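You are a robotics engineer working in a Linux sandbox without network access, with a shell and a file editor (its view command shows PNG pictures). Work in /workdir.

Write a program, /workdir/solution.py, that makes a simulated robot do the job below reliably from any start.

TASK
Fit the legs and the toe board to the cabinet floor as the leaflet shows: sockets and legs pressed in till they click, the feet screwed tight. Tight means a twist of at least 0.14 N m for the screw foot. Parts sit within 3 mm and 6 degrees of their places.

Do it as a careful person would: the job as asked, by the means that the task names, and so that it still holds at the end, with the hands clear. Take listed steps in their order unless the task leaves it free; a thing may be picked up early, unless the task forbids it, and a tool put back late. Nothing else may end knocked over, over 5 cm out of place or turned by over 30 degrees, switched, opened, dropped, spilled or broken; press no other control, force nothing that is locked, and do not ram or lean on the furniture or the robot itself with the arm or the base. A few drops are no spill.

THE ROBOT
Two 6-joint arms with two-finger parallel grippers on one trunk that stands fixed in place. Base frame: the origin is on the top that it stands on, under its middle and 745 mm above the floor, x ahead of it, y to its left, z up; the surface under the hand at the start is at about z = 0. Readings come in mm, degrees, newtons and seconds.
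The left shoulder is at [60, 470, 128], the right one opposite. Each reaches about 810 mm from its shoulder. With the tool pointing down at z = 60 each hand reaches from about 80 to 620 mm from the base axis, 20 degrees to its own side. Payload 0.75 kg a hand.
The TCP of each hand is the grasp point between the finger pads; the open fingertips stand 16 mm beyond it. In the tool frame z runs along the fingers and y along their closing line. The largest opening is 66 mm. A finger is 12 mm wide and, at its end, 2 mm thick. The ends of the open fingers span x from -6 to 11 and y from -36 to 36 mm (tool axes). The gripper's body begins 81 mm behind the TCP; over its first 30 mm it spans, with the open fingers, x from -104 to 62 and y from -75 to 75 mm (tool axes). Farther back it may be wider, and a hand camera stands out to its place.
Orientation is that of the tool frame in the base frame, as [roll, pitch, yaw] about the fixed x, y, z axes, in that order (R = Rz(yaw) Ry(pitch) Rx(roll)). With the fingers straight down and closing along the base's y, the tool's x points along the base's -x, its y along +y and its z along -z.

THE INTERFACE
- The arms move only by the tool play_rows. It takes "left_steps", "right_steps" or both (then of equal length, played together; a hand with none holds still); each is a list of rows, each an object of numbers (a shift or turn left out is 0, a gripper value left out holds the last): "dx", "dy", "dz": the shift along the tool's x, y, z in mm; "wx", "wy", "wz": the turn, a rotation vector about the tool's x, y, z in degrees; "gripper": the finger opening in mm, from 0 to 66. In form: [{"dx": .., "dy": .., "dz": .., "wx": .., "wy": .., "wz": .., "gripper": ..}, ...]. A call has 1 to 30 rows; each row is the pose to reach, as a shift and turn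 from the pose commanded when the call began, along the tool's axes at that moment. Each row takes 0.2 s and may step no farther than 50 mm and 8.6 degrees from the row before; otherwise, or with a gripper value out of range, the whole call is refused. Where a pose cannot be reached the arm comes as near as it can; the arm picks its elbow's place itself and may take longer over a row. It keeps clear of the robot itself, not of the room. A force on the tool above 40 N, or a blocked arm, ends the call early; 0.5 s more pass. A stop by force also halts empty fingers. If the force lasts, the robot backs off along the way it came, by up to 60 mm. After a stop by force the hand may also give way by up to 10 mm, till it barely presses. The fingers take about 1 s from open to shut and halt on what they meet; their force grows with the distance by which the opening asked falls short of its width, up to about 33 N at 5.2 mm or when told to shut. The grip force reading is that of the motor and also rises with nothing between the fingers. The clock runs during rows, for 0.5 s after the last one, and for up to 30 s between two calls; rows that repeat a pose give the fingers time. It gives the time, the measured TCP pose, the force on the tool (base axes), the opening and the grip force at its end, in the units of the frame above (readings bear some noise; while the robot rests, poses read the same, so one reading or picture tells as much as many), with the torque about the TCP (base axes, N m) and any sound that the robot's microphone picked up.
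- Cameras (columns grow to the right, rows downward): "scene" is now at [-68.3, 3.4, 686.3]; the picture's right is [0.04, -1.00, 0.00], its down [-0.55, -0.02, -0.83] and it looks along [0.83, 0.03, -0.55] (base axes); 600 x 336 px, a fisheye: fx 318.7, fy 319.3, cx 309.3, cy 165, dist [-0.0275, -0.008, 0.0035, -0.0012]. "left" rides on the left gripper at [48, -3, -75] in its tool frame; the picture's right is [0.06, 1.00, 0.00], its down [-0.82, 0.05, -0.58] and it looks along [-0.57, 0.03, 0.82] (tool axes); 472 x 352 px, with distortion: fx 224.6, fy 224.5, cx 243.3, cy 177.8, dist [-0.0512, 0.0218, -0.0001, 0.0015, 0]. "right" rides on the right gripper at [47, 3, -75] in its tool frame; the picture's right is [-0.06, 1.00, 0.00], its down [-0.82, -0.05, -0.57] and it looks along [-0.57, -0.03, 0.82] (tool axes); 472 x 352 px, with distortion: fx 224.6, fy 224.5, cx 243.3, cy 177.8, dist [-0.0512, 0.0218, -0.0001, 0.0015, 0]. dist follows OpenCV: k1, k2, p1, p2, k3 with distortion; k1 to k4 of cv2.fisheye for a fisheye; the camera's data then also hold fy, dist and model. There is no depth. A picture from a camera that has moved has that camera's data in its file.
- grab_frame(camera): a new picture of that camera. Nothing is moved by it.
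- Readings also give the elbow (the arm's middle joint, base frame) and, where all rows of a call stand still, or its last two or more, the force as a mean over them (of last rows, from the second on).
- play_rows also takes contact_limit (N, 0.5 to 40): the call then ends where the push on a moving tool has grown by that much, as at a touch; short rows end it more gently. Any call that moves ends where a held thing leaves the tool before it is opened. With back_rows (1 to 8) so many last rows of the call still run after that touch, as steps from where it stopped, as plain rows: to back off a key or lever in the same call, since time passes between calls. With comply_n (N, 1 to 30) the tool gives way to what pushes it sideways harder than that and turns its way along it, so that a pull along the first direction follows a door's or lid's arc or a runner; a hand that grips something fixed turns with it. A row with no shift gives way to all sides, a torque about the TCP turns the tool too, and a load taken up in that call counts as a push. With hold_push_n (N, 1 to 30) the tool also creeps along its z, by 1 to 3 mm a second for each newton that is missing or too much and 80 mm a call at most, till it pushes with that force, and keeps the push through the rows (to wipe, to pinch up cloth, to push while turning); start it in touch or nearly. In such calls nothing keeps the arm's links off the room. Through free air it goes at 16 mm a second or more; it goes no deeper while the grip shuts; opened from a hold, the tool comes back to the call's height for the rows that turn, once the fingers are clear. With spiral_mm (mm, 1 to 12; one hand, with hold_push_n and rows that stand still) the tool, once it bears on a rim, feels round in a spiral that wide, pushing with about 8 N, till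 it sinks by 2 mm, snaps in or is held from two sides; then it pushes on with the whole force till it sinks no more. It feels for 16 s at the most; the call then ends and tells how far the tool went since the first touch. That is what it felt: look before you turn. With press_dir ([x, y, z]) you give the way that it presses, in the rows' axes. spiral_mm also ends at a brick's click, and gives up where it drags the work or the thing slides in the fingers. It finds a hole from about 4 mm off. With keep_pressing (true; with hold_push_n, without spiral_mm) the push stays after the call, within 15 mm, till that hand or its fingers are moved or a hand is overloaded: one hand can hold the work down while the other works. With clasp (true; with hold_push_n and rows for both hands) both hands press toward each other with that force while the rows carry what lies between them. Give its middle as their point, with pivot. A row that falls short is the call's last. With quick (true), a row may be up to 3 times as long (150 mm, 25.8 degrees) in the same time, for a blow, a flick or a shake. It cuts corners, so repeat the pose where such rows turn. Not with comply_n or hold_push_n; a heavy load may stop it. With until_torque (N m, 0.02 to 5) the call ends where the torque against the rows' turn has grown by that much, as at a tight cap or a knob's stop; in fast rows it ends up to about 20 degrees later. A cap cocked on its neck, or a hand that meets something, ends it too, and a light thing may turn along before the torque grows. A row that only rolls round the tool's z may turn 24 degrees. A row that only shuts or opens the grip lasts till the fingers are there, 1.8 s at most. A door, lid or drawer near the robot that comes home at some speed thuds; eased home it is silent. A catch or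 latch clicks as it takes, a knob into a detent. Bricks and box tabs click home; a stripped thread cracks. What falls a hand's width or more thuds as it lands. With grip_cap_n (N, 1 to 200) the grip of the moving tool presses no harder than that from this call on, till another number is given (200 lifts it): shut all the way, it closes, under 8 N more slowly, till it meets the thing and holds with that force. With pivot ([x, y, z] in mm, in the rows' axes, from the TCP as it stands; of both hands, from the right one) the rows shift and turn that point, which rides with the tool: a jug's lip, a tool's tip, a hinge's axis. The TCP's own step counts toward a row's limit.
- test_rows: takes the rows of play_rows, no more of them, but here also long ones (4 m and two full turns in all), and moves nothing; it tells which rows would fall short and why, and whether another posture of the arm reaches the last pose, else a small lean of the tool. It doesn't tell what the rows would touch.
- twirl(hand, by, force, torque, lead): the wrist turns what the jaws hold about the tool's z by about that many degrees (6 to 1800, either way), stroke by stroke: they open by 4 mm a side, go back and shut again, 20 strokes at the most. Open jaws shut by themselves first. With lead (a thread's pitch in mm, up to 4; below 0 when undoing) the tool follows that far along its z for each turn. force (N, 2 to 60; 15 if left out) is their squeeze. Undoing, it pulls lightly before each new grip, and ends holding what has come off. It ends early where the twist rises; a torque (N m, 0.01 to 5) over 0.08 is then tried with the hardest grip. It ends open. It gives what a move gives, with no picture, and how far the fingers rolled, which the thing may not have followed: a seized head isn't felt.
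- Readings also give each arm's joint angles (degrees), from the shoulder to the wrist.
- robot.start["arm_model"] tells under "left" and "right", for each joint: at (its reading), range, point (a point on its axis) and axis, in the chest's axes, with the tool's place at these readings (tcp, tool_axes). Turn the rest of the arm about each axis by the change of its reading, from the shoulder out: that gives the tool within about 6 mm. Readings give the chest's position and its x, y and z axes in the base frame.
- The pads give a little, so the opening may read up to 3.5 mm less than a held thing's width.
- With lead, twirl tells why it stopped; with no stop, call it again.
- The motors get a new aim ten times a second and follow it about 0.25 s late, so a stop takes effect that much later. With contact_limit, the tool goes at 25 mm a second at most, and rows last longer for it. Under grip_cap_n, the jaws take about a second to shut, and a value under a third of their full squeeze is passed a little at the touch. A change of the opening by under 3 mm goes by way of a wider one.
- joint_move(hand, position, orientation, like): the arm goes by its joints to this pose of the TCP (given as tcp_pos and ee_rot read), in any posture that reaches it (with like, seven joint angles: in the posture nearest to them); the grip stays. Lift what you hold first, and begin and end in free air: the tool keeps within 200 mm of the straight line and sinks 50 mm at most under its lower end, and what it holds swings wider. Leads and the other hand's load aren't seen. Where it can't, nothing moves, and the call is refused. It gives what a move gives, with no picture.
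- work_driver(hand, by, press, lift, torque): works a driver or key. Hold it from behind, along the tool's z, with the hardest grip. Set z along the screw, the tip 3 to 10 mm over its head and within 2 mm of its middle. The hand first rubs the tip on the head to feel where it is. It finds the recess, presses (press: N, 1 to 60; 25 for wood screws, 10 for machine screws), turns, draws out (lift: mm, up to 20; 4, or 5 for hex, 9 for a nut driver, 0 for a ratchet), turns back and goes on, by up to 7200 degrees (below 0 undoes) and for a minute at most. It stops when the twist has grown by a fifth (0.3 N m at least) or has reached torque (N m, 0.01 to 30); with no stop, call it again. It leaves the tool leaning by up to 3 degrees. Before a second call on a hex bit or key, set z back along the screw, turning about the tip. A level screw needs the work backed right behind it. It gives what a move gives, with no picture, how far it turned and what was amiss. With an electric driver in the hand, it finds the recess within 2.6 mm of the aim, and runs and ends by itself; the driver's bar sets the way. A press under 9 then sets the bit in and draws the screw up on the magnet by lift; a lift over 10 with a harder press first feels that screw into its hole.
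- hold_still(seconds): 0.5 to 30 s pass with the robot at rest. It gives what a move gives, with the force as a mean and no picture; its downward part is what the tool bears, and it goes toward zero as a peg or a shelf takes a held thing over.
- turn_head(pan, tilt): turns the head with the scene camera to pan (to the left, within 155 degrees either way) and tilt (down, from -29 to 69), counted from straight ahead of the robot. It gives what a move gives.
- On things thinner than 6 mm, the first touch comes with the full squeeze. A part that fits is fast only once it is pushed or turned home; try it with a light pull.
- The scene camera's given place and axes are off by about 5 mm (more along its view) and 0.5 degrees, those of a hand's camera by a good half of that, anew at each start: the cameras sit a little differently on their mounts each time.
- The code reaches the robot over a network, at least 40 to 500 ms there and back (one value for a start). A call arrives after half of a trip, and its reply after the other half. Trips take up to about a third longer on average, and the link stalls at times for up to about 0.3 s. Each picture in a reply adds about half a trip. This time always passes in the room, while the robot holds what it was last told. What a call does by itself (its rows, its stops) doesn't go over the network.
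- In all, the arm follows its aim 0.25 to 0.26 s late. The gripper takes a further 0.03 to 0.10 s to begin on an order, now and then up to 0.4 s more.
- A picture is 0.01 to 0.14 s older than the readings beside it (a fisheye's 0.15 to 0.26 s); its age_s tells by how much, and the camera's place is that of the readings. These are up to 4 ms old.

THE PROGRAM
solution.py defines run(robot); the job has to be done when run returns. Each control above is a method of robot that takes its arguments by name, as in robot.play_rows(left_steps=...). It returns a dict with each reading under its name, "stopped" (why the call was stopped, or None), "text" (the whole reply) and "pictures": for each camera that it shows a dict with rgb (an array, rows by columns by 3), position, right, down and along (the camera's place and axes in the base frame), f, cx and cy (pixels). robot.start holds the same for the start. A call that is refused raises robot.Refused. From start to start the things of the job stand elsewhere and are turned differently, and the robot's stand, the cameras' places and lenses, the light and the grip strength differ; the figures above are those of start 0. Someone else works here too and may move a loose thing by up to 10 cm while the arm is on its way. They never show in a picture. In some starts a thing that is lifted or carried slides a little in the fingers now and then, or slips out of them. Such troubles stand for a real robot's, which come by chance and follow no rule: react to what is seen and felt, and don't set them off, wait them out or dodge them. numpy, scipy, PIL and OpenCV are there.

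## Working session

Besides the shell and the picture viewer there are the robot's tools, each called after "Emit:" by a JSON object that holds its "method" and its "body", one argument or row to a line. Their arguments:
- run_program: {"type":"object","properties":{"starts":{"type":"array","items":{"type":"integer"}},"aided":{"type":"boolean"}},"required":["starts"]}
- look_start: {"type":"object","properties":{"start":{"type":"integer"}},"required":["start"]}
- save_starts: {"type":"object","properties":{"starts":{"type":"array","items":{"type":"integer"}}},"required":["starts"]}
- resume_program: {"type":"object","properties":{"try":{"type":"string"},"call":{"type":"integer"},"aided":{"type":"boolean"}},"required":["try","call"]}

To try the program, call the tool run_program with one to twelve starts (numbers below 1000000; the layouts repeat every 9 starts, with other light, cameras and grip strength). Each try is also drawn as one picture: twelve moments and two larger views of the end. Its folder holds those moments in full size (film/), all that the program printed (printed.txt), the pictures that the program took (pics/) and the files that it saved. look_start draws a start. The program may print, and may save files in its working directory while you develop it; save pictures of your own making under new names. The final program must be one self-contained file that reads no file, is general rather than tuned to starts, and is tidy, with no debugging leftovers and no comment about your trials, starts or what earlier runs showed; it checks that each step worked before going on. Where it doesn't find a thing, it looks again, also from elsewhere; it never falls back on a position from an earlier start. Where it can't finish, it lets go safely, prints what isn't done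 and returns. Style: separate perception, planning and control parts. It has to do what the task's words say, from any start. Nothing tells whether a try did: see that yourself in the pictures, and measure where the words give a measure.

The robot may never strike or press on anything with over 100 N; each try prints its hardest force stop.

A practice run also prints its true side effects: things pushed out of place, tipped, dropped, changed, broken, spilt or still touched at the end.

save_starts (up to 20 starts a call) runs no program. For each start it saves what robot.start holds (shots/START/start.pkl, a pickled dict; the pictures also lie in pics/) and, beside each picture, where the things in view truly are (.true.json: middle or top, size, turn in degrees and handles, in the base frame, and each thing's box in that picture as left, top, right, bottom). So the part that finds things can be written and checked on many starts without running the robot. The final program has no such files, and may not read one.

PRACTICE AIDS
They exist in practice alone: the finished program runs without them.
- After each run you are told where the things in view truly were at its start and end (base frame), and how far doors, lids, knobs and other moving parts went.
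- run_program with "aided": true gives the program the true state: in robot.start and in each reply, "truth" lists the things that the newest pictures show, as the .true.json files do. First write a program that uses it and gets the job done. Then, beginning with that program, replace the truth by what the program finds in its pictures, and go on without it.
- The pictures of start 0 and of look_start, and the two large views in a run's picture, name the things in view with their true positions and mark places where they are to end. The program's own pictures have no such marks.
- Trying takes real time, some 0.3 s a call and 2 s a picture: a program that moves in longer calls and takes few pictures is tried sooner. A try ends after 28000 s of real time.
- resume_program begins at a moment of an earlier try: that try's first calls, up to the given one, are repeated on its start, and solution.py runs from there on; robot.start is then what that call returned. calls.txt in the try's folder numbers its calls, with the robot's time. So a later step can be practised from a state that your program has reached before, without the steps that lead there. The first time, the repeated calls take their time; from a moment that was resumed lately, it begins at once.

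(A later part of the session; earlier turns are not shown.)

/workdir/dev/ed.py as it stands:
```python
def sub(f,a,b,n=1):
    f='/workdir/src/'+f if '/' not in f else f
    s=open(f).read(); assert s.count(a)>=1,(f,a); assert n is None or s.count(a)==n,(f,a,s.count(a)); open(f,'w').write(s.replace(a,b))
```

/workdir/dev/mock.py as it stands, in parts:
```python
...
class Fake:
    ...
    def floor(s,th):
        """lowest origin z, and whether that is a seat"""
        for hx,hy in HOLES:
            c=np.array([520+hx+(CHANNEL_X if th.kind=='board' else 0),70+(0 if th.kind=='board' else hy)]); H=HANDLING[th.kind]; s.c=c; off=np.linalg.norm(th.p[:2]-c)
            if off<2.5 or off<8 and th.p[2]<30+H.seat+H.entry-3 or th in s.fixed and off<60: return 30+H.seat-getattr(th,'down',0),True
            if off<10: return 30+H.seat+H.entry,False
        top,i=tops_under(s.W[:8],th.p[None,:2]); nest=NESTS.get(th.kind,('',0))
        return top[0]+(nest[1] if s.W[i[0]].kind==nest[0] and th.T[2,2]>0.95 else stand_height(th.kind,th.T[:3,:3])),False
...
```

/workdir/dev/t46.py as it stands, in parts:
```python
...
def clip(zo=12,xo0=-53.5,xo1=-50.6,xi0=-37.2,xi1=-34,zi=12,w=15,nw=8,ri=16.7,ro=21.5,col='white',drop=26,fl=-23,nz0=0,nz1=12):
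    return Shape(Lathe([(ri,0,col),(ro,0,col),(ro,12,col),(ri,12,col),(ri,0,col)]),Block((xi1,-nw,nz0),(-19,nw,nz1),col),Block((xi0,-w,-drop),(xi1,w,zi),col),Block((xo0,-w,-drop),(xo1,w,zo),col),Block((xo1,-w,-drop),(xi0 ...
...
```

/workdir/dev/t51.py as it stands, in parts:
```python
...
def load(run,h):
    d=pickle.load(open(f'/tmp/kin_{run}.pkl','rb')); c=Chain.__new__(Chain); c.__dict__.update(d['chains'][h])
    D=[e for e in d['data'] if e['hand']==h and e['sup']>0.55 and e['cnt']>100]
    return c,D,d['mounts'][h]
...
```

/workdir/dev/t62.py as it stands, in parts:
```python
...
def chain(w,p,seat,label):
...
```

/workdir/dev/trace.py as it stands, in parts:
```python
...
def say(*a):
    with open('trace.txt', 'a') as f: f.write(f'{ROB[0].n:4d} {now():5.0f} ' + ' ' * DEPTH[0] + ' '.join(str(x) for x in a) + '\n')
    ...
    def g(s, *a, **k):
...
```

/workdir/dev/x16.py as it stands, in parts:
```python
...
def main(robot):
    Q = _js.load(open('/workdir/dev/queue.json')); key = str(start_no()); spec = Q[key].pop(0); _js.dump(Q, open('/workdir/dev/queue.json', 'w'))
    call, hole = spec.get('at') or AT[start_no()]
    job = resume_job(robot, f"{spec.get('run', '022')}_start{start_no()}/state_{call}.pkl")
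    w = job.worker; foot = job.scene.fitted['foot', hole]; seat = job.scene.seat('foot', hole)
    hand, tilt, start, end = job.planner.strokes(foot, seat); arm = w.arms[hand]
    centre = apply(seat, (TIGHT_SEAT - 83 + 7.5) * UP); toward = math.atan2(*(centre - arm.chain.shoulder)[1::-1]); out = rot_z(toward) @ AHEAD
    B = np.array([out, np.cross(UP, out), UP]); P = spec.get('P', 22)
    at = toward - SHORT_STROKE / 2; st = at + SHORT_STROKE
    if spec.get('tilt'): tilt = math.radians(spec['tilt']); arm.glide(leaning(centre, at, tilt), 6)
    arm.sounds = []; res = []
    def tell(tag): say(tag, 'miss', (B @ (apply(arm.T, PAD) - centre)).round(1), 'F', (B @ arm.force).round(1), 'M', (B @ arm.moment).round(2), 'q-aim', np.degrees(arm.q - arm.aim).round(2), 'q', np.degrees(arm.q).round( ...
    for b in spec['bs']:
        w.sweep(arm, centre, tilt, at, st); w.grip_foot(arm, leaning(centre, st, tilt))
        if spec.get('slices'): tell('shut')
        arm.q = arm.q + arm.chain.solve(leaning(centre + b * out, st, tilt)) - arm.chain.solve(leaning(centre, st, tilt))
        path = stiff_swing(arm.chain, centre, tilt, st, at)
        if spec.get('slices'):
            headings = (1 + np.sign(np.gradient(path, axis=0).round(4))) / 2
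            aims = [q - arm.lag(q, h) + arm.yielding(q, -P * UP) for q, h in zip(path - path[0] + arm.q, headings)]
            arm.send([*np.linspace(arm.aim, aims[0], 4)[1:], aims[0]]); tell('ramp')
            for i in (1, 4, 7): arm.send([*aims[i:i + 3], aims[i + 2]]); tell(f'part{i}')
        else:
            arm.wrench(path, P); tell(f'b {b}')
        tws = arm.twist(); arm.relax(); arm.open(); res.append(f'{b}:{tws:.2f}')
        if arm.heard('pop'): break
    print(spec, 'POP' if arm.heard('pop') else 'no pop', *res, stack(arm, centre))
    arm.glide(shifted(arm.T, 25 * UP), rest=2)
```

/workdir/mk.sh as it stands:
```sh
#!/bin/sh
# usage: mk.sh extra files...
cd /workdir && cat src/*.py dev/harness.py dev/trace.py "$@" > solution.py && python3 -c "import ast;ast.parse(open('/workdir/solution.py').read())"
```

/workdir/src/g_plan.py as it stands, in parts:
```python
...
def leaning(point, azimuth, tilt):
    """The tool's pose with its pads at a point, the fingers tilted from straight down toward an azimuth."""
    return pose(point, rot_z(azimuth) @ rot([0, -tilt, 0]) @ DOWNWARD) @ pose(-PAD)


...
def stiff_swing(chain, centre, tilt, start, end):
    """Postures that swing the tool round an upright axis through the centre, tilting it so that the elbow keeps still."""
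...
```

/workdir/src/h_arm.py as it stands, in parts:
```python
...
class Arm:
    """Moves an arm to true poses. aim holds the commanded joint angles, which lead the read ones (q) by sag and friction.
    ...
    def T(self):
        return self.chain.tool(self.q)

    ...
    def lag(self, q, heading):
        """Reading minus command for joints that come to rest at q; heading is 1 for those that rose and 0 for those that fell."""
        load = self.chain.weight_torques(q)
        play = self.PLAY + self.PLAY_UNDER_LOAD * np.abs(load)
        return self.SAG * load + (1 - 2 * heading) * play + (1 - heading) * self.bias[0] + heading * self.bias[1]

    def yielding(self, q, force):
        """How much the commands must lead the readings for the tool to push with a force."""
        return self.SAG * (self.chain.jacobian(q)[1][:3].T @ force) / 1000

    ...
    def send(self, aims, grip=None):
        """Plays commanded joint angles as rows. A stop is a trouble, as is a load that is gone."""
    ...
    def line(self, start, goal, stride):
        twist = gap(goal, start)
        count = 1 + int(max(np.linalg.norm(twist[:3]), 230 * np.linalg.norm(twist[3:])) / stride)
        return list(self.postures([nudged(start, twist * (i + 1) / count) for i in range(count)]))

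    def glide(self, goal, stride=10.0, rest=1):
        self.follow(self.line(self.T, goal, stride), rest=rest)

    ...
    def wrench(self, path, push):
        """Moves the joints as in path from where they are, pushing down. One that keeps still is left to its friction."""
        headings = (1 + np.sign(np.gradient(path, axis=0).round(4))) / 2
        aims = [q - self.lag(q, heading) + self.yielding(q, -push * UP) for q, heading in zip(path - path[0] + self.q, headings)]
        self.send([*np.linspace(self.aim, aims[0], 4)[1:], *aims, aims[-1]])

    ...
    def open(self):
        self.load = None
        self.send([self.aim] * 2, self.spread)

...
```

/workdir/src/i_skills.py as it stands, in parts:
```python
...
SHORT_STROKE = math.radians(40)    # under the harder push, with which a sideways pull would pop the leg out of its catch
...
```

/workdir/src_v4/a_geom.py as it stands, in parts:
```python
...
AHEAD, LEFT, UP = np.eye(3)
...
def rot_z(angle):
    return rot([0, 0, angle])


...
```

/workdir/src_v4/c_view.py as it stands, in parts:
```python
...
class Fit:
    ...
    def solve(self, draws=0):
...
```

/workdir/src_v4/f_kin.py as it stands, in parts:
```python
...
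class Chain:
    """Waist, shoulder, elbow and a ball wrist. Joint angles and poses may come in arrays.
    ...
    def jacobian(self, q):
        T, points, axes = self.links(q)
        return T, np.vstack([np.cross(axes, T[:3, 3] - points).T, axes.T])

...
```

View /workdir/m.png

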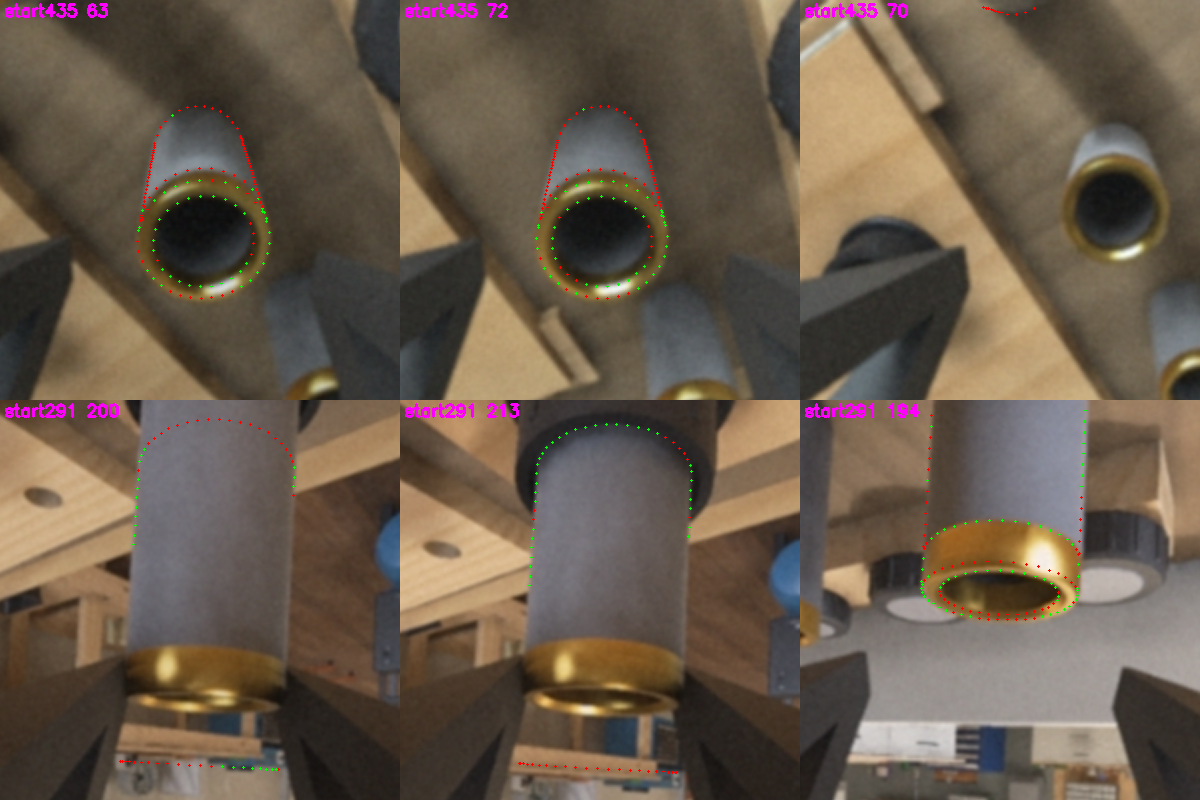

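```bash
cd /workdir/dev; cat > plot.py <<'EOF'
import numpy as np,cv2
def scatter(x,y,c=None,title='',W=440,H=380,xl=None,yl=None):
    ok=np.isfinite(x)&np.isfinite(y); x,y=x[ok],y[ok]; c=np.zeros(len(x)) if c is None else c[ok]
    xl=np.percentile(x,[0.1,99.9]) if xl is None else xl; yl=np.percentile(y,[0.1,99.9]) if yl is None else yl
    im=np.full((H,W,3),255,np.uint8); X=lambda v:(30+(v-xl[0])/(xl[1]-xl[0])*(W-40)); Y=lambda v:(H-20-(v-yl[0])/(yl[1]-yl[0])*(H-40))
    for lim,ax in ((xl,0),(yl,1)):
        s=10**np.floor(np.log10((lim[1]-lim[0])/4)); s*=1 if (lim[1]-lim[0])/s<9 else 2 if (lim[1]-lim[0])/s<18 else 5
        for v in np.arange(np.ceil(lim[0]/s)*s,lim[1],s):
            if ax==0: cv2.line(im,(int(X(v)),20),(int(X(v)),H-20),(220,220,220)); cv2.putText(im,f'{v:.3g}' if abs(v)>1e-9 else '0',(int(X(v))-8,H-5),0,0.4,(0,0,0))
            else: cv2.line(im,(30,int(Y(v))),(W-10,int(Y(v))),(220,220,220)); cv2.putText(im,f'{v:.3g}' if abs(v)>1e-9 else '0',(0,int(Y(v))+4),0,0.4,(0,0,0))
    col=cv2.applyColorMap((255*np.clip((c-c.min())/(np.ptp(c)+1e-9),0,1)).astype(np.uint8)[:,None],cv2.COLORMAP_JET)[:,0]
    for a,b,k in zip(X(x),Y(y),col):
        if 0<=a<W and 0<=b<H: cv2.circle(im,(int(a),int(b)),1,k.tolist(),-1 if len(x)<2000 else 0) if len(x)<2000 else im.__setitem__((int(b),int(a)),k)
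    cv2.putText(im,title,(35,14),0,0.45,(0,0,0)); return im
def grid(ims,cols): cv2.imwrite('/workdir/m.png',np.vstack([np.hstack(ims[i:i+cols]) for i in range(0,len(ims),cols)]))
EOF
cat > t75.py <<'EOF'
import pickle,numpy as np; from plot import *
D=pickle.load(open('/tmp/calls.pkl','rb'))
tau=np.array([d['J'][:3].T@d['F']/1000+d['J'][3:].T@d['M'] for d in D]); e=np.degrees(np.array([d['q']-d['aims'][-1] for d in D])); g=np.array([d['g'] for d in D]); Fz=np.clip(np.array([d['F'][2] for d in D]),0,25)
S=[0.22,0.2,0.22,0.9,0.45,5]
grid([scatter(tau[:,j]+g[:,j],e[:,j],Fz,f'joint {j}: q-aim vs read+g') for j in (1,2,4)]+[scatter(tau[:,j],e[:,j]-S[j]*g[:,j],g[:,j],'q-aim-sag vs read') for j in (1,2,4)],3)
EOF
python3 t75.py
```

```text
(no output)
```

View /workdir/m.png

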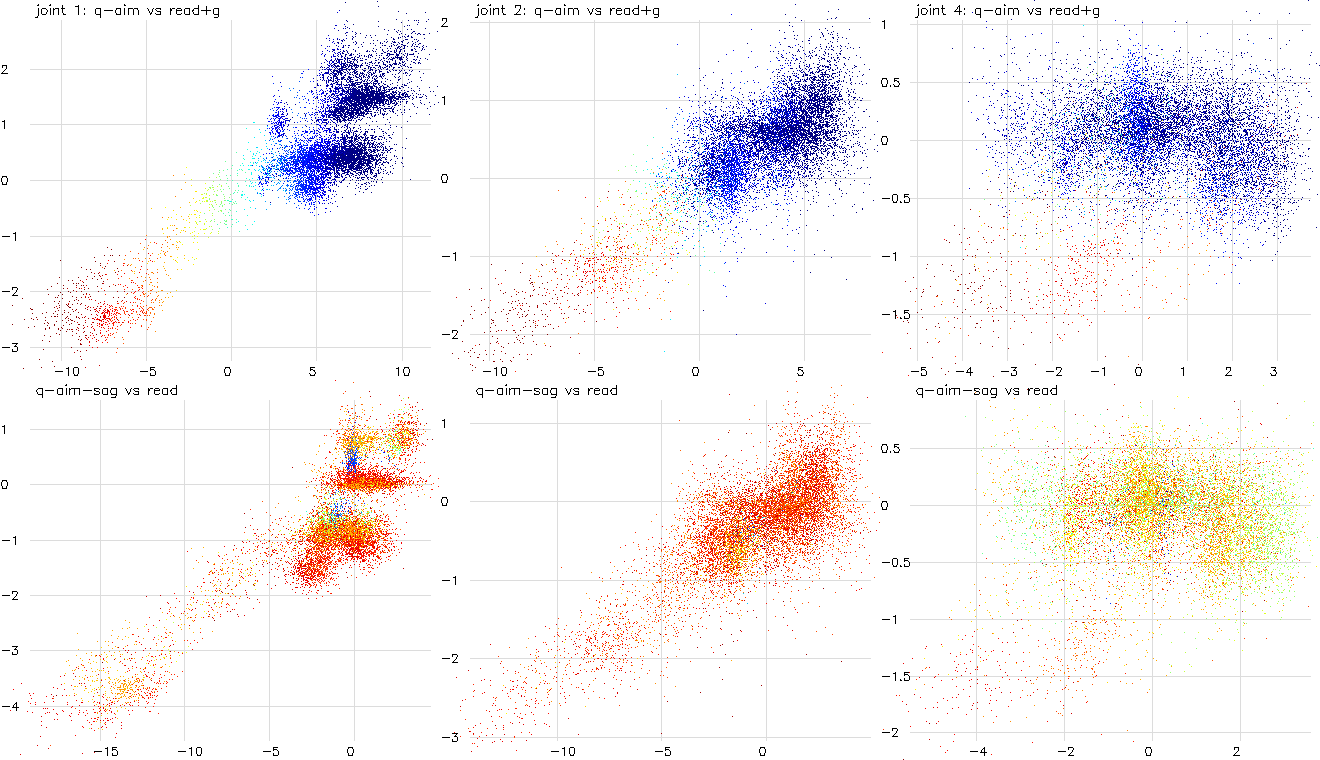

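```bash
cd /workdir; sed -n '/^def effort/,/^def /p' src/g_plan.py; sed -n 1,48p src/g_plan.py | grep -n "LIMIT\|RANGE\|LOW\|HIGH" ; cd dev; cat > t76.py <<'EOF'
exec(open('lib.py').read())
start=pickle.load(open('/workdir/shots/0/start.pkl','rb'))
for h,c in (('left',(605,175)),('right',(475,-35)),('right',(605,-35)),('left',(475,175))):
    ch=Chain(start,h); c=np.r_[c,112.]; tw_=math.atan2(*(c-ch.shoulder)[1::-1])
    print(h,c,'bend',round(math.degrees(ch.bend),1),ch.upper,ch.fore,ch.reach)
    for t in range(0,56,5):
        q=ch.solve(leaning(c,tw_,math.radians(t)))
        if np.isfinite(q).all():
            p=np.degrees(stiff_swing(ch,c,math.radians(t),tw_,tw_-math.radians(30)))
            J=ch.jacobian(q)[1]; out=rot_z(tw_)@AHEAD; Jp=np.array([out@J[:3],J[2]])[:,[1,2,4]]/1000; S=Arm.SAG[[1,2,4]]
            C=(Jp*S)@Jp.T*1000; C2=(Jp*S*[1,0,1])@Jp.T*1000
            f=lambda C: f"{C[0,0]-C[0,1]**2/C[1,1]:.2f} {C[0,1]/np.linalg.det(C):.2f}"
            print('  tilt',t,'fold-bend',round(math.degrees(q[2]-ch.bend)),'pitch',round(math.degrees(q[4])),'dq',(p[-1]-p[0]).round(1),'free',f(C),'stuck',f(C2))
EOF
python3 t76.py
```

```text
def effort(chain, tools, opening, things, rise=0.0):
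    """The cost of bringing the tool to each pose from straight above; infinite where it cannot be done."""
    heights = np.linspace(0, rise, 3 if rise else 1)
    q = chain.solve(np.stack([pose(h * UP) @ tools for h in heights], -3))
    cost = strain(chain, q).mean(-1) + 0.6 * (1 + tools[..., 2, 2])
    possible = np.isfinite(cost)
    if possible.any():
        balls = arm_balls(chain, q[possible], np.broadcast_to(opening, cost.shape)[possible, None])
        cost[possible] += 1.5 * ramp(clearance(*balls, things, 20.0).min(-1), 4, 20)
    return cost


class Move(typing.NamedTuple):
    """One arm takes a part with a grasp and brings it to the pose target."""
    cost: float
    hand: str
    part: Thing
    grasp: Grasp
    target: np.ndarray
    last: bool


class Planner:
    """Chooses hands, grasps and ways. cameras holds for each hand a view that is placed in the tool's frame."""

    REGRASP = 3.0    # the cost of setting a part down on the way
    MAKESHIFT = 0.7  # that of a grasp that is not firm

    def __init__(self, scene, chains, cameras):
        self.scene, self.chains, self.cameras = scene, chains, cameras

    def costs(self, hand, part, T, grasps, seated=False):
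        """For the part at T, the cost of each of the grasps (rows) on each of the part's twins (columns)."""
        handling, (poses, openings) = HANDLING[part.kind], map(np.array, zip(*grasps))
        tools = T @ twins(part.kind)[None] @ poses[:, None]
        level = (np.abs(tools[..., 2, 1]) < 0.5) & (tools[..., 2, 2] < -0.25)
        cost = np.full(level.shape, np.inf)
        things = self.scene.things(part) + [Thing(part.kind, part.shape, T)]
        rise = max(handling.rise, seated * (handling.entry + handling.slide))
        cost[level] = effort(self.chains[hand], tools[level], openings[np.nonzero(level)[0]], things, rise)
        return cost + 10 * tools[..., 2, 1] ** 2

    def move(self, hand, part, grasp, target, last, cost=0.0):
        """The move with the best twins of a grasp and of a target."""
        take, leave = (twins(part.kind)[self.costs(hand, part, T, [grasp], seated).argmin()]
                       for T, seated in ((part.T, False), (target, last)))
        return Move(cost, hand, part, Grasp(take @ grasp.T, grasp.opening), target @ leave @ inverse(take), last)

    def stopovers(self, part, lying=False):
        """Poses in which the part can be set down: upright between the arms, or also lying and wherever there is room."""
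        others, poses = [thing for thing in self.scene.parts if thing is not part], []
        for rest in [(0, 0), *RESTS[part.kind][1:]] if lying and part.kind != "board" else [(0, 0)]:
            yaws = [0] if on_end(part.kind, attitude(rest)) else range(0, 360, 30) if lying else (-15, 0, 15, 30)
            for place, yaw in itertools.product(CLEARINGS if lying else STOPOVERS, yaws):
                R = attitude(rest, math.radians(yaw))
                centring = R @ part.shape.middle * [1, 1, 0] * lying
                T = self.scene.frame @ pose(place - centring + stand_height(part.kind, R) * UP, R)
                if clearance(apply(T, part.shape.skin), 0, others) > 15:
                    poses.append(T)
        return poses

    def search(self, parts, seat, makeshift, stopovers):
        """The first move of the cheapest way of one of the parts to the seat, over up to four of the stopovers."""
        model, firm = parts[0], firm_grasps(parts[0].kind)
        grasps, hands = firm + makeshift, list(self.chains)
        penalty = self.MAKESHIFT * (np.arange(len(grasps)) >= len(firm))

        def table(placed, seated=False):
            return np.array([[self.costs(hand, part, T, grasps, seated).min(1) for hand in hands] for part, T in placed])

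        take, put = table((part, part.T) for part in parts), table([(model, seat)], True)
        put[..., len(firm):], further = np.inf, np.zeros(1)
        if stopovers:
            laid = table((model, T) for T in stopovers)
            left = table((model, settled(model.kind, T)) for T in stopovers) if model.kind in TIPPING else laid
            put, further = np.vstack([put, laid]), np.r_[0, np.full(len(stopovers), np.inf)]
            for _ in range(4):
                onward = (put + further[:, None, None]).min(0) + penalty
                further[1:] = (left + onward).min((1, 2)) + self.REGRASP
        onward = put + further[:, None, None]
        total = take + onward.min(0) + penalty
        which, hand, grasp = np.unravel_index(total.argmin(), total.shape)
        target = onward[:, hand, grasp].argmin()
        return self.move(hands[hand], parts[which], grasps[grasp], [seat, *stopovers][target], target == 0, total.min())

    def first_move(self, parts, seat):
        """The first move toward the seat, or None. Longer and more awkward ways are only searched where needed."""
        model = parts[0]
        move = self.search(parts, seat, [], [])
        if move.cost > (1e9 if model.kind == "board" else self.REGRASP + 1.5):
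            move = self.search(parts, seat, [], self.stopovers(model))
        if not np.isfinite(move.cost):
            move = self.search(parts, seat, makeshift_grasps(model.kind), self.stopovers(model) + self.stopovers(model, True))
        return move if np.isfinite(move.cost) else None

    def next_move(self, kind, seat):
        """The first move toward filling a seat. Parts that lie on the panel are in the way, so they go first."""
        parts = [part for part in self.scene.free() if part.kind == kind]
        for group in ([part for part in parts if self.scene.jig[0].distance(part.skin).min() < 4], parts):
            move = self.first_move(group, seat) if group else None
            if move:
                return move
        raise Trouble(f"no {kind} can be brought to its place")

    def nudge(self, part, seat):
        """The move that brings a part that has entered its seat home, or as far round as one grip allows."""
        grasps = firm_grasps(part.kind)
        for share in (1, 0.5, 0.25, 0):
            target = pose((*seat[:2, 3], min(seat[2, 3], part.p[2])), rot_z(yaw_of(part.T) + share * turn_to(part, seat)))
            moves = []
            for hand in self.chains:
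                cost = self.costs(hand, part, part.T, grasps) + self.costs(hand, part, target, grasps)
                i, j = np.unravel_index(cost.argmin(), cost.shape)
                grasp = Grasp(twins(part.kind)[j] @ grasps[i].T, grasps[i].opening)
                moves.append(Move(cost[i, j], hand, part, grasp, target, True))
            move = min(moves, key=lambda move: move.cost)
            if np.isfinite(move.cost):
                return move
        raise Trouble(f"no hand can grip the {part.kind} in its seat")

    def resting_place(self, hand, part, grasp):
        """The pose in which a held part is best set down."""
        for lying in (False, True):
            found = [(self.costs(hand, part, T, [grasp])[0], T) for T in self.stopovers(part, lying)]
            cost, T = min(found, key=lambda option: option[0].min(), default=(np.full(1, np.inf), None))
            if np.isfinite(cost.min()):
                return T @ twins(part.kind)[cost.argmin()]
        raise Trouble(f"there is no place to set the {part.kind} down")

    def viewpoints(self, points, subject=None, idle=()):
        """Hands and tool poses that show the points to a hand camera: the best first, each from another side."""
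        middle, others, found = points.mean(0), self.scene.things(subject), []
        tools = np.array([leaning(middle, azimuth, tilt) @ pose(PAD - np.array(place))
                          for place in ((5, 0, 85), (-15, 0, 140), (-70, 0, 150))
                          for tilt in np.radians([0, 16, 32, 48]) for azimuth in np.radians(np.arange(0, 360, 30))])
        for hand, camera in self.cameras.items():
            costs = effort(self.chains[hand], tools, OPEN, self.scene.things()) + (hand in idle)
            for cost, tool in zip(costs[np.isfinite(costs)], tools[np.isfinite(costs)]):
                eye = apply(tool, camera.T[:3, 3])
                distances = np.linalg.norm(points - eye, axis=1)
                shown = camera.shows(camera.project(apply(inverse(tool), points)), 12)
                shown &= cast(others, eye, unit(points - eye))[0] > distances - 3
                found.append((cost + 7 * (1 - shown.mean()) + distances.mean() / 120, unit(eye - middle), hand, tool))
        chosen = []
        for _, side, hand, tool in sorted(found, key=lambda view: view[0]):
            if all(side @ other < 0.93 for other, _, _ in chosen):
                chosen.append((side, hand, tool))
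        return [(hand, tool) for _, hand, tool in chosen]

    def route(self, hand, start, goal, opening, things, load=(), lowest=0.0):
        """Joint readings from start to the tool pose goal: up by the shoulder as far as needed, across and down."""
        chain = self.chains[hand]
        ends = np.array([start, chain.solve(goal)])
        if not np.isfinite(ends).all():
            raise Trouble(f"the {hand} arm cannot reach {goal[:3, 3].round()}")
        places, routes = chain.tool(ends)[:, :3, 3], []
        for height in (0, 90, 110, 130, 150, 175, 200, 240, 290, 350):
            raised = ends.copy()
            raised[:, 1] -= np.maximum(max(height, lowest) - places[:, 2], 0) / np.hypot(*(places - chain.shoulder)[:, :2].T)
            path = np.vstack([start, spaced(chain, [start, *raised, ends[1]], 7)])
            room = clearance(*arm_balls(chain, path, opening, load), things)
            gone = 7 * np.arange(len(path))
            wanted = np.minimum(22, np.minimum(room[0] + 0.15 * gone, room[-1] + 0.15 * gone[::-1]) - 2)
            routes.append(((room - wanted).min(), room.min() - min(room[0], 3), [*raised, ends[1]]))
            if routes[-1][0] >= 0:
                break
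        _, spare, corners = max(routes, key=lambda route: min(route[0], 0))
        if spare < -1:
            raise Trouble(f"no clear way for the {hand} arm to {goal[:3, 3].round()}")
        return spaced(chain, [start, *corners], 30)

    def strokes(self, part, T):
        """The best way to turn a round part at T about its axis: the hand, its tilt and its range of azimuths."""
        azimuths, tilts = np.radians(np.arange(-180, 181, 5)), np.radians(np.arange(0, 67, 6))
        handling, ways = HANDLING[part.kind], []
        for hand, chain in self.chains.items():
            point = apply(T, handling.pinch * UP)
            toward = math.atan2(*(point - chain.shoulder)[1::-1])
            tools = np.array([[leaning(point, toward + azimuth, tilt) for azimuth in azimuths] for tilt in tilts])
            cost = effort(chain, tools, handling.opening, self.scene.things(part), 10)
            cost[~(chain.solve(tools)[..., 2] > chain.bend + math.radians(35))] = np.inf
            for tilt, costs in zip(tilts, cost):
                for fine, run in itertools.groupby(zip(azimuths, costs), key=lambda step: step[1] < 2.6):
                    run = np.array(list(run))
                    if fine and len(run) > 4:
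                        worth = (run[-1, 0] - run[0, 0]) / (1 + 0.3 * run[:, 1].mean())
                        ways.append((worth, hand, tilt, toward + run[-1, 0], toward + run[0, 0]))
        if not ways:
            raise Trouble(f"no hand can turn the {part.kind}")
        return max(ways)[1:]


def stiff_swing(chain, centre, tilt, start, end):
left [605. 175. 112.] bend 11.2 305.84499341986947 300.072841156943 199.77872759630839
  tilt 15 fold-bend 17 pitch 85 dq [ -3.    0.2   0.    9.3   0.2 -32.6] free 0.33 0.47 stuck 0.29 0.23
  tilt 20 fold-bend 33 pitch 72 dq [ -4.1   0.4   0.   13.4   0.6 -36.1] free 0.33 0.58 stuck 0.27 0.30
  tilt 25 fold-bend 44 pitch 61 dq [ -5.3   0.7   0.   18.5   1.1 -40.6] free 0.32 0.68 stuck 0.25 0.38
  tilt 30 fold-bend 52 pitch 52 dq [ -6.5   1.1   0.   25.1   2.1 -46.7] free 0.30 0.78 stuck 0.22 0.48
  tilt 35 fold-bend 59 pitch 43 dq [ -7.7   1.6   0.   34.    3.9 -55.1] free 0.28 0.89 stuck 0.19 0.58
  tilt 40 fold-bend 66 pitch 34 dq [ -8.9   2.3   0.   45.9   6.8 -66.6] free 0.26 0.99 stuck 0.16 0.70
  tilt 45 fold-bend 71 pitch 25 dq [ -9.8   3.4  -1.3  57.5  12.4 -77.9] free 0.24 1.10 stuck 0.14 0.84
  tilt 50 fold-bend 76 pitch 16 dq [-10.7   4.4  -2.6  69.9  19.7 -90.1] free 0.22 1.21 stuck 0.11 1.01
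  tilt 55 fold-bend 80 pitch 8 dq [ -11.4    5.4   -3.9   82.5   28.7 -102.5] free 0.20 1.31 stuck 0.09 1.24
right [475. -35. 112.] bend 11.2 305.9315446304941 299.96648146084584 199.7202293209178
  tilt 10 fold-bend 17 pitch 90 dq [ -1.9   0.1   0.    6.    0.2 -31.4] free 0.35 0.42 stuck 0.30 0.17
  tilt 15 fold-bend 33 pitch 77 dq [ -3.1   0.2   0.    9.5   0.4 -33.9] free 0.35 0.53 stuck 0.29 0.24
  tilt 20 fold-bend 43 pitch 67 dq [ -4.2   0.4   0.   13.8   0.7 -37.4] free 0.35 0.63 stuck 0.27 0.32
  tilt 25 fold-bend 52 pitch 58 dq [ -5.5   0.7   0.   19.2   1.4 -42.1] free 0.33 0.73 stuck 0.24 0.41
  tilt 30 fold-bend 59 pitch 49 dq [ -6.7   1.1   0.   26.3   2.5 -48.6] free 0.31 0.82 stuck 0.22 0.50
  tilt 35 fold-bend 66 pitch 40 dq [ -8.    1.7   0.   35.7   4.5 -57.6] free 0.29 0.93 stuck 0.19 0.61
  tilt 40 fold-bend 72 pitch 31 dq [ -9.3   2.4   0.   48.3   7.8 -69.8] free 0.27 1.04 stuck 0.16 0.74
  tilt 45 fold-bend 77 pitch 23 dq [-10.2   3.4  -1.2  60.3  13.8 -81.6] free 0.24 1.14 stuck 0.14 0.89
  tilt 50 fold-bend 81 pitch 14 dq [-11.1   4.5  -2.5  73.   21.5 -94.2] free 0.22 1.25 stuck 0.11 1.08
  tilt 55 fold-bend 86 pitch 6 dq [ -11.9    5.4   -3.8   85.5   31.  -106.5] free 0.20 1.35 stuck 0.09 1.32
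right [605. -35. 112.] bend 11.2 305.9315446304941 299.96648146084584 199.7202293209178
  tilt 35 fold-bend 15 pitch 63 dq [ -6.7   1.4   0.   26.1   0.9 -41.4] free 0.22 0.67 stuck 0.20 0.46
  tilt 40 fold-bend 31 pitch 49 dq [ -7.7   2.    0.   35.3   2.7 -51.2] free 0.21 0.82 stuck 0.17 0.55
  tilt 45 fold-bend 41 pitch 38 dq [ -8.5   3.4  -2.1  44.4   7.1 -60.2] free 0.19 0.96 stuck 0.14 0.67
  tilt 50 fold-bend 48 pitch 28 dq [ -9.2   4.6  -3.9  54.9  12.7 -70.5] free 0.17 1.09 stuck 0.11 0.81
  tilt 55 fold-bend 55 pitch 19 dq [ -9.8   5.6  -5.5  66.8  19.5 -82. ] free 0.16 1.22 stuck 0.09 0.99
left [475. 175. 112.] bend 11.2 305.84499341986947 300.072841156943 199.77872759630839
  tilt 0 fold-bend 50 pitch 85 dq [  0.2   0.    0.   -0.1   0.1 -29.8] free 0.45 0.47 stuck 0.31 0.04
  tilt 5 fold-bend 58 pitch 77 dq [ -1.    0.    0.    3.    0.2 -31.5] free 0.45 0.56 stuck 0.31 0.13
  tilt 10 fold-bend 64 pitch 69 dq [ -2.3   0.1   0.    6.5   0.3 -34. ] free 0.44 0.65 stuck 0.30 0.23
  tilt 15 fold-bend 70 pitch 62 dq [ -3.7   0.3   0.   10.7   0.7 -37.5] free 0.42 0.75 stuck 0.28 0.33
  tilt 20 fold-bend 76 pitch 54 dq [ -5.1   0.5   0.   16.    1.3 -42.2] free 0.40 0.85 stuck 0.26 0.44
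  tilt 25 fold-bend 82 pitch 46 dq [ -6.7   0.9   0.   22.8   2.4 -48.5] free 0.37 0.96 stuck 0.24 0.56
  tilt 30 fold-bend 87 pitch 38 dq [ -8.2   1.4   0.   31.7   4.2 -57.2] free 0.34 1.07 stuck 0.21 0.70
  tilt 35 fold-bend 92 pitch 31 dq [ -9.9   2.1   0.   43.6   7.3 -69. ] free 0.31 1.20 stuck 0.19 0.85
  tilt 40 fold-bend 96 pitch 23 dq [-11.5   3.    0.   58.8  12.5 -84.2] free 0.28 1.32 stuck 0.16 1.02
  tilt 45 fold-bend 100 pitch 15 dq [-12.7   4.1  -1.1  71.9  20.3 -97.3] free 0.26 1.45 stuck 0.13 1.23
  tilt 50 fold-bend 104 pitch 6 dq [ -13.9    5.2   -2.2   84.4   30.  -110. ] free 0.24 1.56 stuck 0.10 1.49
  tilt 55 fold-bend 108 pitch 2 dq [ -14.9    6.3   -3.3  275.5   37.  -301.4] free 0.22 1.65 stuck 0.08 1.83
```

```bash
cd /workdir; python3 - <<'EOF'
import sys; sys.path.insert(0,'dev')
from ed import sub
f='/workdir/dev/x16.py'
sub(f,"    at = toward - SHORT_STROKE / 2; st = at + SHORT_STROKE\n    if spec.get('tilt'): tilt = math.radians(spec['tilt']); arm.glide(leaning(centre, at, tilt), 6)\n",
"""    st = toward + math.radians(spec.get('a0', 0)); at = st - math.radians(spec.get('span', 30))
    tilt = next(t for t in np.radians(np.arange(0, 60, 1.0)) if arm.chain.solve(leaning(centre, toward, t))[2] > arm.chain.bend + math.radians(spec.get('fold', 30)))
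    if spec.get('tilt'): tilt = math.radians(spec['tilt'])
    arm.glide(leaning(centre, at, tilt), 6); say('tilt', math.degrees(tilt))
""")
sub(f,"""        if spec.get('slices'):
            headings = (1 + np.sign(np.gradient(path, axis=0).round(4))) / 2
            aims = [q - arm.lag(q, h) + arm.yielding(q, -P * UP) for q, h in zip(path - path[0] + arm.q, headings)]
""","""        headings = (1 + np.sign(np.gradient(path, axis=0).round(4))) / 2; headings[:, 1] = 1; headings[:, 4] = spec.get('h4', 0.5); headings[:, 2] = 0.5
        aims = [q - arm.lag(q, h) + arm.yielding(q, -P * UP) for q, h in zip(path - path[0] + arm.q, headings)]
        if spec.get('slices'):
""")
sub(f,"arm.wrench(path, P); tell","arm.send([*np.linspace(arm.aim, aims[0], 4)[1:], *aims, aims[-1]]); tell")
sub(f,"if spec.get('slices') else '', stack","if spec.get('slices') or spec.get('flex') else '', stack")
EOF
cat > dev/queue.json <<'EOF'
{"756":[{"flex":1,"bs":[0,0,0,-2,-3,-4,-5,-6,-7,-8,-9,-10]},{"bs":[0,0,2,3,4,5,6,7,8,9,10,11,12]}]}
EOF
./mk.sh dev/x16.py
```

```text
(no output)
```

Emit:
{"method": "resume_program", "body": {
  "try": "022_start756",
  "call": 369,
  "aided": true
}}

```text
start 756: the program ran to its end; ended at 960 s after 52 calls; force stops 0; side effects: none; picture: runs/024_start756/film.png
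truly, at the start (base frame, mm): toe clip middle [439.0, -150.0, 31.0], turned 90.0 degrees; toe clip middle [439.0, -235.0, 31.0], turned 90.0 degrees; short toe board middle [520.0, 435.0, 52.0], turned 180.0 degrees; leg socket middle [635.0, -150.0, 33.0], turned 90.0 degrees; cabinet leg middle [637.0, 280.0, 46.0], turned 90.0 degrees; screw foot middle [637.0, 358.0, 32.0], turned 90.0 degrees; leg socket middle [550.0, -150.0, 33.0], turned 90.0 degrees; cabinet leg middle [559.0, 280.0, 46.0], turned 90.0 degrees; screw foot middle [559.0, 358.0, 32.0], turned 90.0 degrees; leg socket middle [635.0, -235.0, 33.0], turned 90.0 degrees; cabinet leg middle [481.0, 280.0, 46.0], turned 90.0 degrees; screw foot middle [481.0, 358.0, 32.0], turned 90.0 degrees; leg socket middle [550.0, -235.0, 33.0], turned 90.0 degrees; cabinet leg middle [403.0, 280.0, 46.0], turned 90.0 degrees; screw foot middle [403.0, 358.0, 32.0], turned 90.0 degrees; legs leaflet middle [174.0, 25.0, 133.0], turned 90.0 degrees
truly, at the end (base frame, mm): toe clip middle [439.0, -150.0, 31.0], turned 90.0 degrees; toe clip middle [439.0, -235.0, 31.0], turned 90.0 degrees; short toe board middle [520.0, 435.0, 52.0], turned 180.0 degrees; leg socket middle [635.0, -150.0, 33.0], turned 90.0 degrees; cabinet leg middle [604.0, 176.0, 70.0], turned -79.0 degrees; screw foot middle [604.0, 176.0, 103.0], turned -114.0 degrees; leg socket middle [550.0, -150.0, 33.0], turned 90.0 degrees; cabinet leg middle [559.0, 280.0, 46.0], turned 90.0 degrees; screw foot middle [559.0, 358.0, 32.0], turned 90.0 degrees; leg socket middle [604.0, -34.0, 38.0], turned -129.0 degrees; cabinet leg middle [604.0, -35.0, 69.0], turned 65.0 degrees; screw foot middle [481.0, 358.0, 32.0], turned 90.0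 degrees; leg socket middle [604.0, 176.0, 38.0], turned 28.0 degrees; cabinet leg middle [403.0, 280.0, 46.0], turned 90.0 degrees; screw foot middle [604.0, -35.0, 103.0], turned 124.0 degrees; cabinet floor panel middle [519.0, 71.0, 21.0], turned 90.0 degrees
{'flex': 1, 'bs': [0, 0, 0, -2, -3, -4, -5, -6, -7, -8, -9, -10]} POP 0:0.12 0:0.29 0:0.31 -2:0.15 -3:0.31 -4:0.26 -5:0.16 leg -79 foot-leg -35 leg-soc -107 clip nan foot [604.0, 176.0, 103.0]
cpu 2 time 959.8 calls 421
```

```bash
cd /workdir; cat runs/024_start756/trace.txt | grep -v settle | sed -E 's/ +/ /g; s/clip nan//'
```

```text
 370 875 tilt 19.0
 375 882 b 0 miss [-1.2 0.2 0.8] F [-15.6 -1.1 19. ] M [ 0.09 -0.14 0.11] q-aim [ 0. -2.12 -1.18 0.52 -0.45 0.17] q [ 25.67 45.3 42.55 9.54 73.85 -35.6 ] [] flex [ 0.2 -0.7 1. ] [ 0.3 -0.12 -0.21] sup 0.41 leg 64 foot-leg -5 leg-soc -82  foot [604.0, 176.0, 102.0]
 382 894 b 0 miss [-1. 0.2 -0.5] F [-13.6 -1.1 19. ] M [ 0.04 -0.03 0.29] q-aim [ 0.1 -2.18 -1.16 0.15 -0.48 1.52] q [ 25.85 45.34 42.66 8.98 73.65 -33.91] [] flex [ 0.4 -0.5 0.7] [ 0.14 -0.16 -0.24] sup 0.41 leg 63 foot-leg -33 leg-soc -82  foot [604.0, 176.0, 102.0]
 389 906 b 0 miss [-0.5 -0.1 0.6] F [-1.8 -0.5 21.9] M [0.01 0.02 0.31] q-aim [ 0.05 -2.19 -1.18 0.31 -0.62 1.81] q [ 25.89 45.58 41.99 8.93 74.1 -33.51] [] flex [ 0.9 -0.3 -0.2] [-0.02 0.23 -0.14] sup 0.43 leg 37 foot-leg -35 leg-soc -82  foot [604.0, 176.0, 102.0]
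 396 918 b -2 miss [-0.3 -0.3 1.6] F [16.1 0.7 27.8] M [-0.05 0.37 0.16] q-aim [ 0.05 -1.97 -1.47 0.49 -0.7 1.39] q [ 25.78 45.27 42.49 9.34 73.64 -34.11] [] flex [ 0.1 -0.2 0.2] [ 0.06 0.13 -0.05] sup 0.44 leg 8 foot-leg -35 leg-soc -82  foot [604.0, 175.0, 102.0]
 403 929 b -3 miss [-1.5 0.3 1.6] F [ 5.4 0.6 23.4] M [ 0.04 -0.14 0.31] q-aim [-0.02 -2.1 -1.22 0.6 -1. 1.45] q [ 25.64 44.44 44.11 9.66 72.54 -34.44] [] flex [ 0.8 -0.4 0.2] [ 0.08 0.35 -0.11] sup 0.44 leg -21 foot-leg -35 leg-soc -82  foot [604.0, 176.0, 102.0]
 410 941 b -4 miss [-2.3 1. 0.4] F [ 7.3 -1.1 23.4] M [ 0.14 -0.11 0.26] q-aim [ 0.04 -2.13 -1.19 0.32 -1.18 1.24] q [ 25.67 44.23 44.69 9.36 72.23 -34.57] [] flex [ 0.8 -0.2 -0.2] [-0.03 0.19 -0.16] sup 0.36 leg -49 foot-leg -36 leg-soc -81  foot [603.0, 178.0, 102.0]
 417 953 b -5 miss [-4.6 1.6 -0.3] F [-12.2 -1. 17.9] M [ 0.11 -0.28 0.16] q-aim [ 0.01 -1.92 -1.57 0.21 -0.47 0.99] q [ 25.68 43.97 45.18 9.1 72.42 -34.65] ['pop'] flex [1.7 0. 0.7] [-0.16 0.64 -0.34] sup 0.43 leg -79 foot-leg -35 leg-soc -107  foot [601.0, 180.0, 102.0]
```

Emit:
{"method": "resume_program", "body": {
  "try": "022_start756",
  "call": 369,
  "aided": true
}}

```text
start 756: the program ran to its end; ended at 932 s after 33 calls; force stops 0; side effects: none; picture: runs/025_start756/film.png
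truly, at the start (base frame, mm): toe clip middle [439.0, -150.0, 31.0], turned 90.0 degrees; toe clip middle [439.0, -235.0, 31.0], turned 90.0 degrees; short toe board middle [520.0, 435.0, 52.0], turned 180.0 degrees; leg socket middle [635.0, -150.0, 33.0], turned 90.0 degrees; cabinet leg middle [637.0, 280.0, 46.0], turned 90.0 degrees; screw foot middle [637.0, 358.0, 32.0], turned 90.0 degrees; leg socket middle [550.0, -150.0, 33.0], turned 90.0 degrees; cabinet leg middle [559.0, 280.0, 46.0], turned 90.0 degrees; screw foot middle [559.0, 358.0, 32.0], turned 90.0 degrees; leg socket middle [635.0, -235.0, 33.0], turned 90.0 degrees; cabinet leg middle [481.0, 280.0, 46.0], turned 90.0 degrees; screw foot middle [481.0, 358.0, 32.0], turned 90.0 degrees; leg socket middle [550.0, -235.0, 33.0], turned 90.0 degrees; cabinet leg middle [403.0, 280.0, 46.0], turned 90.0 degrees; screw foot middle [403.0, 358.0, 32.0], turned 90.0 degrees; legs leaflet middle [174.0, 25.0, 133.0], turned 90.0 degrees
truly, at the end (base frame, mm): toe clip middle [439.0, -150.0, 31.0], turned 90.0 degrees; toe clip middle [439.0, -235.0, 31.0], turned 90.0 degrees; short toe board middle [520.0, 435.0, 52.0], turned 180.0 degrees; leg socket middle [635.0, -150.0, 33.0], turned 90.0 degrees; cabinet leg middle [605.0, 175.0, 69.0], turned -22.0 degrees; screw foot middle [605.0, 175.0, 103.0], turned -57.0 degrees; leg socket middle [550.0, -150.0, 33.0], turned 90.0 degrees; cabinet leg middle [559.0, 280.0, 46.0], turned 90.0 degrees; screw foot middle [559.0, 358.0, 32.0], turned 90.0 degrees; leg socket middle [605.0, -35.0, 38.0], turned -129.0 degrees; cabinet leg middle [605.0, -35.0, 69.0], turned 65.0 degrees; screw foot middle [481.0, 358.0, 32.0], turned 90.0 degrees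; leg socket middle [605.0, 175.0, 37.0], turned 87.0 degrees; cabinet leg middle [403.0, 280.0, 46.0], turned 90.0 degrees; screw foot middle [605.0, -35.0, 103.0], turned 124.0 degrees; cabinet floor panel middle [520.0, 70.0, 21.0], turned 90.0 degrees
{'bs': [0, 0, 2, 3, 4, 5, 6, 7, 8, 9, 10, 11, 12]} POP 0:0.10 0:0.28 2:0.28 3:0.28 4:0.09 leg -22 foot-leg -35 leg-soc -109 clip nan foot [605.0, 175.0, 103.0]
cpu 1 time 931.8 calls 402
```

```bash
cd /workdir; cat runs/025_start756/trace.txt | grep -v settle | sed -E 's/ +/ /g; s/clip nan//; s/ q \[[^]]*\]//'
```

```text
 370 875 tilt 19.0
 374 882 b 0 miss [-0.9 0.1 1.1] F [-2.4 -0.2 22.4] M [ 0.08 -0.06 0.1 ] q-aim [ 0.09 -2.29 -0.9 0.29 -0.76 0.41] [] leg 64 foot-leg -5 leg-soc -82  foot [604.0, 176.0, 102.0]
 380 893 b 0 miss [-0.7 0.3 -0.6] F [-14.6 -1. 19.1] M [ 0.18 -0.2 0.27] q-aim [-0.06 -2.15 -1.21 0.58 -0.42 1.18] [] leg 63 foot-leg -33 leg-soc -82  foot [604.0, 176.0, 102.0]
 386 904 b 2 miss [ 0.4 -0.2 -0. ] F [-13.2 -1.2 20.3] M [0.08 0.02 0.27] q-aim [-0.01 -2.09 -1.43 0.4 0.05 1.87] [] leg 37 foot-leg -36 leg-soc -81  foot [604.0, 176.0, 102.0]
 392 915 b 3 miss [ 0.7 -0.2 0.5] F [ 3.4 -0.1 27.2] M [0. 0.45 0.28] q-aim [ 0.01 -2.29 -1.19 0.42 0.05 2. ] [] leg 8 foot-leg -35 leg-soc -82  foot [605.0, 175.0, 102.0]
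 398 926 b 4 miss [ 1.4 0.2 -1.2] F [ 9. 1.8 30.5] M [-0.12 0.51 0.09] q-aim [-0.08 -2.41 -0.66 0.78 -0.41 1.01] ['pop'] leg -22 foot-leg -35 leg-soc -109  foot [606.0, 175.0, 101.0]
```

```bash
cd /workdir; python3 - <<'EOF'
import sys; sys.path.insert(0,'dev')
from ed import sub
f='/workdir/dev/x16.py'
sub(f,"    for b in spec['bs']:\n","    for b in spec['bs']:\n        if isinstance(b, list): b, P = b\n")
sub(f,"tell(f'b {b}')","tell(f'b {b} P {P}')")
sub(f,"    print(spec, ","    print(")
EOF
cat > dev/queue.json <<'EOF'
{"756":[{"bs":[[0,4],0,0,[0,10],0,[0,14],0,[0,18],[-4,14],4,-6,6,-8,8,-10,10]},{"bs":[[0,26],[0,30],[0,34],[-3,30],3,-4,4,-5,5,-6,6]}]}
EOF
./mk.sh dev/x16.py
```

```text
(no output)
```

Emit:
{"method": "resume_program", "body": {
  "try": "022_start756",
  "call": 369,
  "aided": true
}}

```text
start 756: the program ran to its end; ended at 1021 s after 81 calls; force stops 0; side effects: none; picture: runs/026_start756/film.png
truly, at the start (base frame, mm): toe clip middle [439.0, -150.0, 31.0], turned 90.0 degrees; toe clip middle [439.0, -235.0, 31.0], turned 90.0 degrees; short toe board middle [520.0, 435.0, 52.0], turned 180.0 degrees; leg socket middle [635.0, -150.0, 33.0], turned 90.0 degrees; cabinet leg middle [637.0, 280.0, 46.0], turned 90.0 degrees; screw foot middle [637.0, 358.0, 32.0], turned 90.0 degrees; leg socket middle [550.0, -150.0, 33.0], turned 90.0 degrees; cabinet leg middle [559.0, 280.0, 46.0], turned 90.0 degrees; screw foot middle [559.0, 358.0, 32.0], turned 90.0 degrees; leg socket middle [635.0, -235.0, 33.0], turned 90.0 degrees; cabinet leg middle [481.0, 280.0, 46.0], turned 90.0 degrees; screw foot middle [481.0, 358.0, 32.0], turned 90.0 degrees; leg socket middle [550.0, -235.0, 33.0], turned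 90.0 degrees; cabinet leg middle [403.0, 280.0, 46.0], turned 90.0 degrees; screw foot middle [403.0, 358.0, 32.0], turned 90.0 degrees; legs leaflet middle [174.0, 25.0, 133.0], turned 90.0 degrees
truly, at the end (base frame, mm): toe clip middle [439.0, -150.0, 31.0], turned 90.0 degrees; toe clip middle [439.0, -235.0, 31.0], turned 90.0 degrees; short toe board middle [520.0, 435.0, 52.0], turned 180.0 degrees; leg socket middle [635.0, -150.0, 33.0], turned 90.0 degrees; cabinet leg middle [604.0, 176.0, 70.0], turned 103.0 degrees; screw foot middle [604.0, 177.0, 103.0], turned 67.0 degrees; leg socket middle [550.0, -150.0, 33.0], turned 90.0 degrees; cabinet leg middle [559.0, 280.0, 46.0], turned 90.0 degrees; screw foot middle [559.0, 358.0, 32.0], turned 90.0 degrees; leg socket middle [604.0, -34.0, 38.0], turned -129.0 degrees; cabinet leg middle [604.0, -34.0, 69.0], turned 65.0 degrees; screw foot middle [481.0, 358.0, 32.0], turned 90.0 degrees; leg socket middle [604.0, 176.0, 38.0], turned -143.0 degrees; cabinet leg middle [403.0, 280.0, 46.0], turned 90.0 degrees; screw foot middle [604.0, -34.0, 103.0], turned 124.0 degrees; cabinet floor panel middle [519.0, 71.0, 21.0], turned 90.0 degrees
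POP 0:0.11 0:0.18 0:0.22 0:0.19 0:0.23 0:0.26 0:0.28 0:0.28 -4:0.27 4:0.31 -6:0.20 6:0.19 -8:0.08 leg 103 foot-leg -36 leg-soc -114 clip nan foot [604.0, 177.0, 103.0]
cpu 2 time 1020.5 calls 450
```

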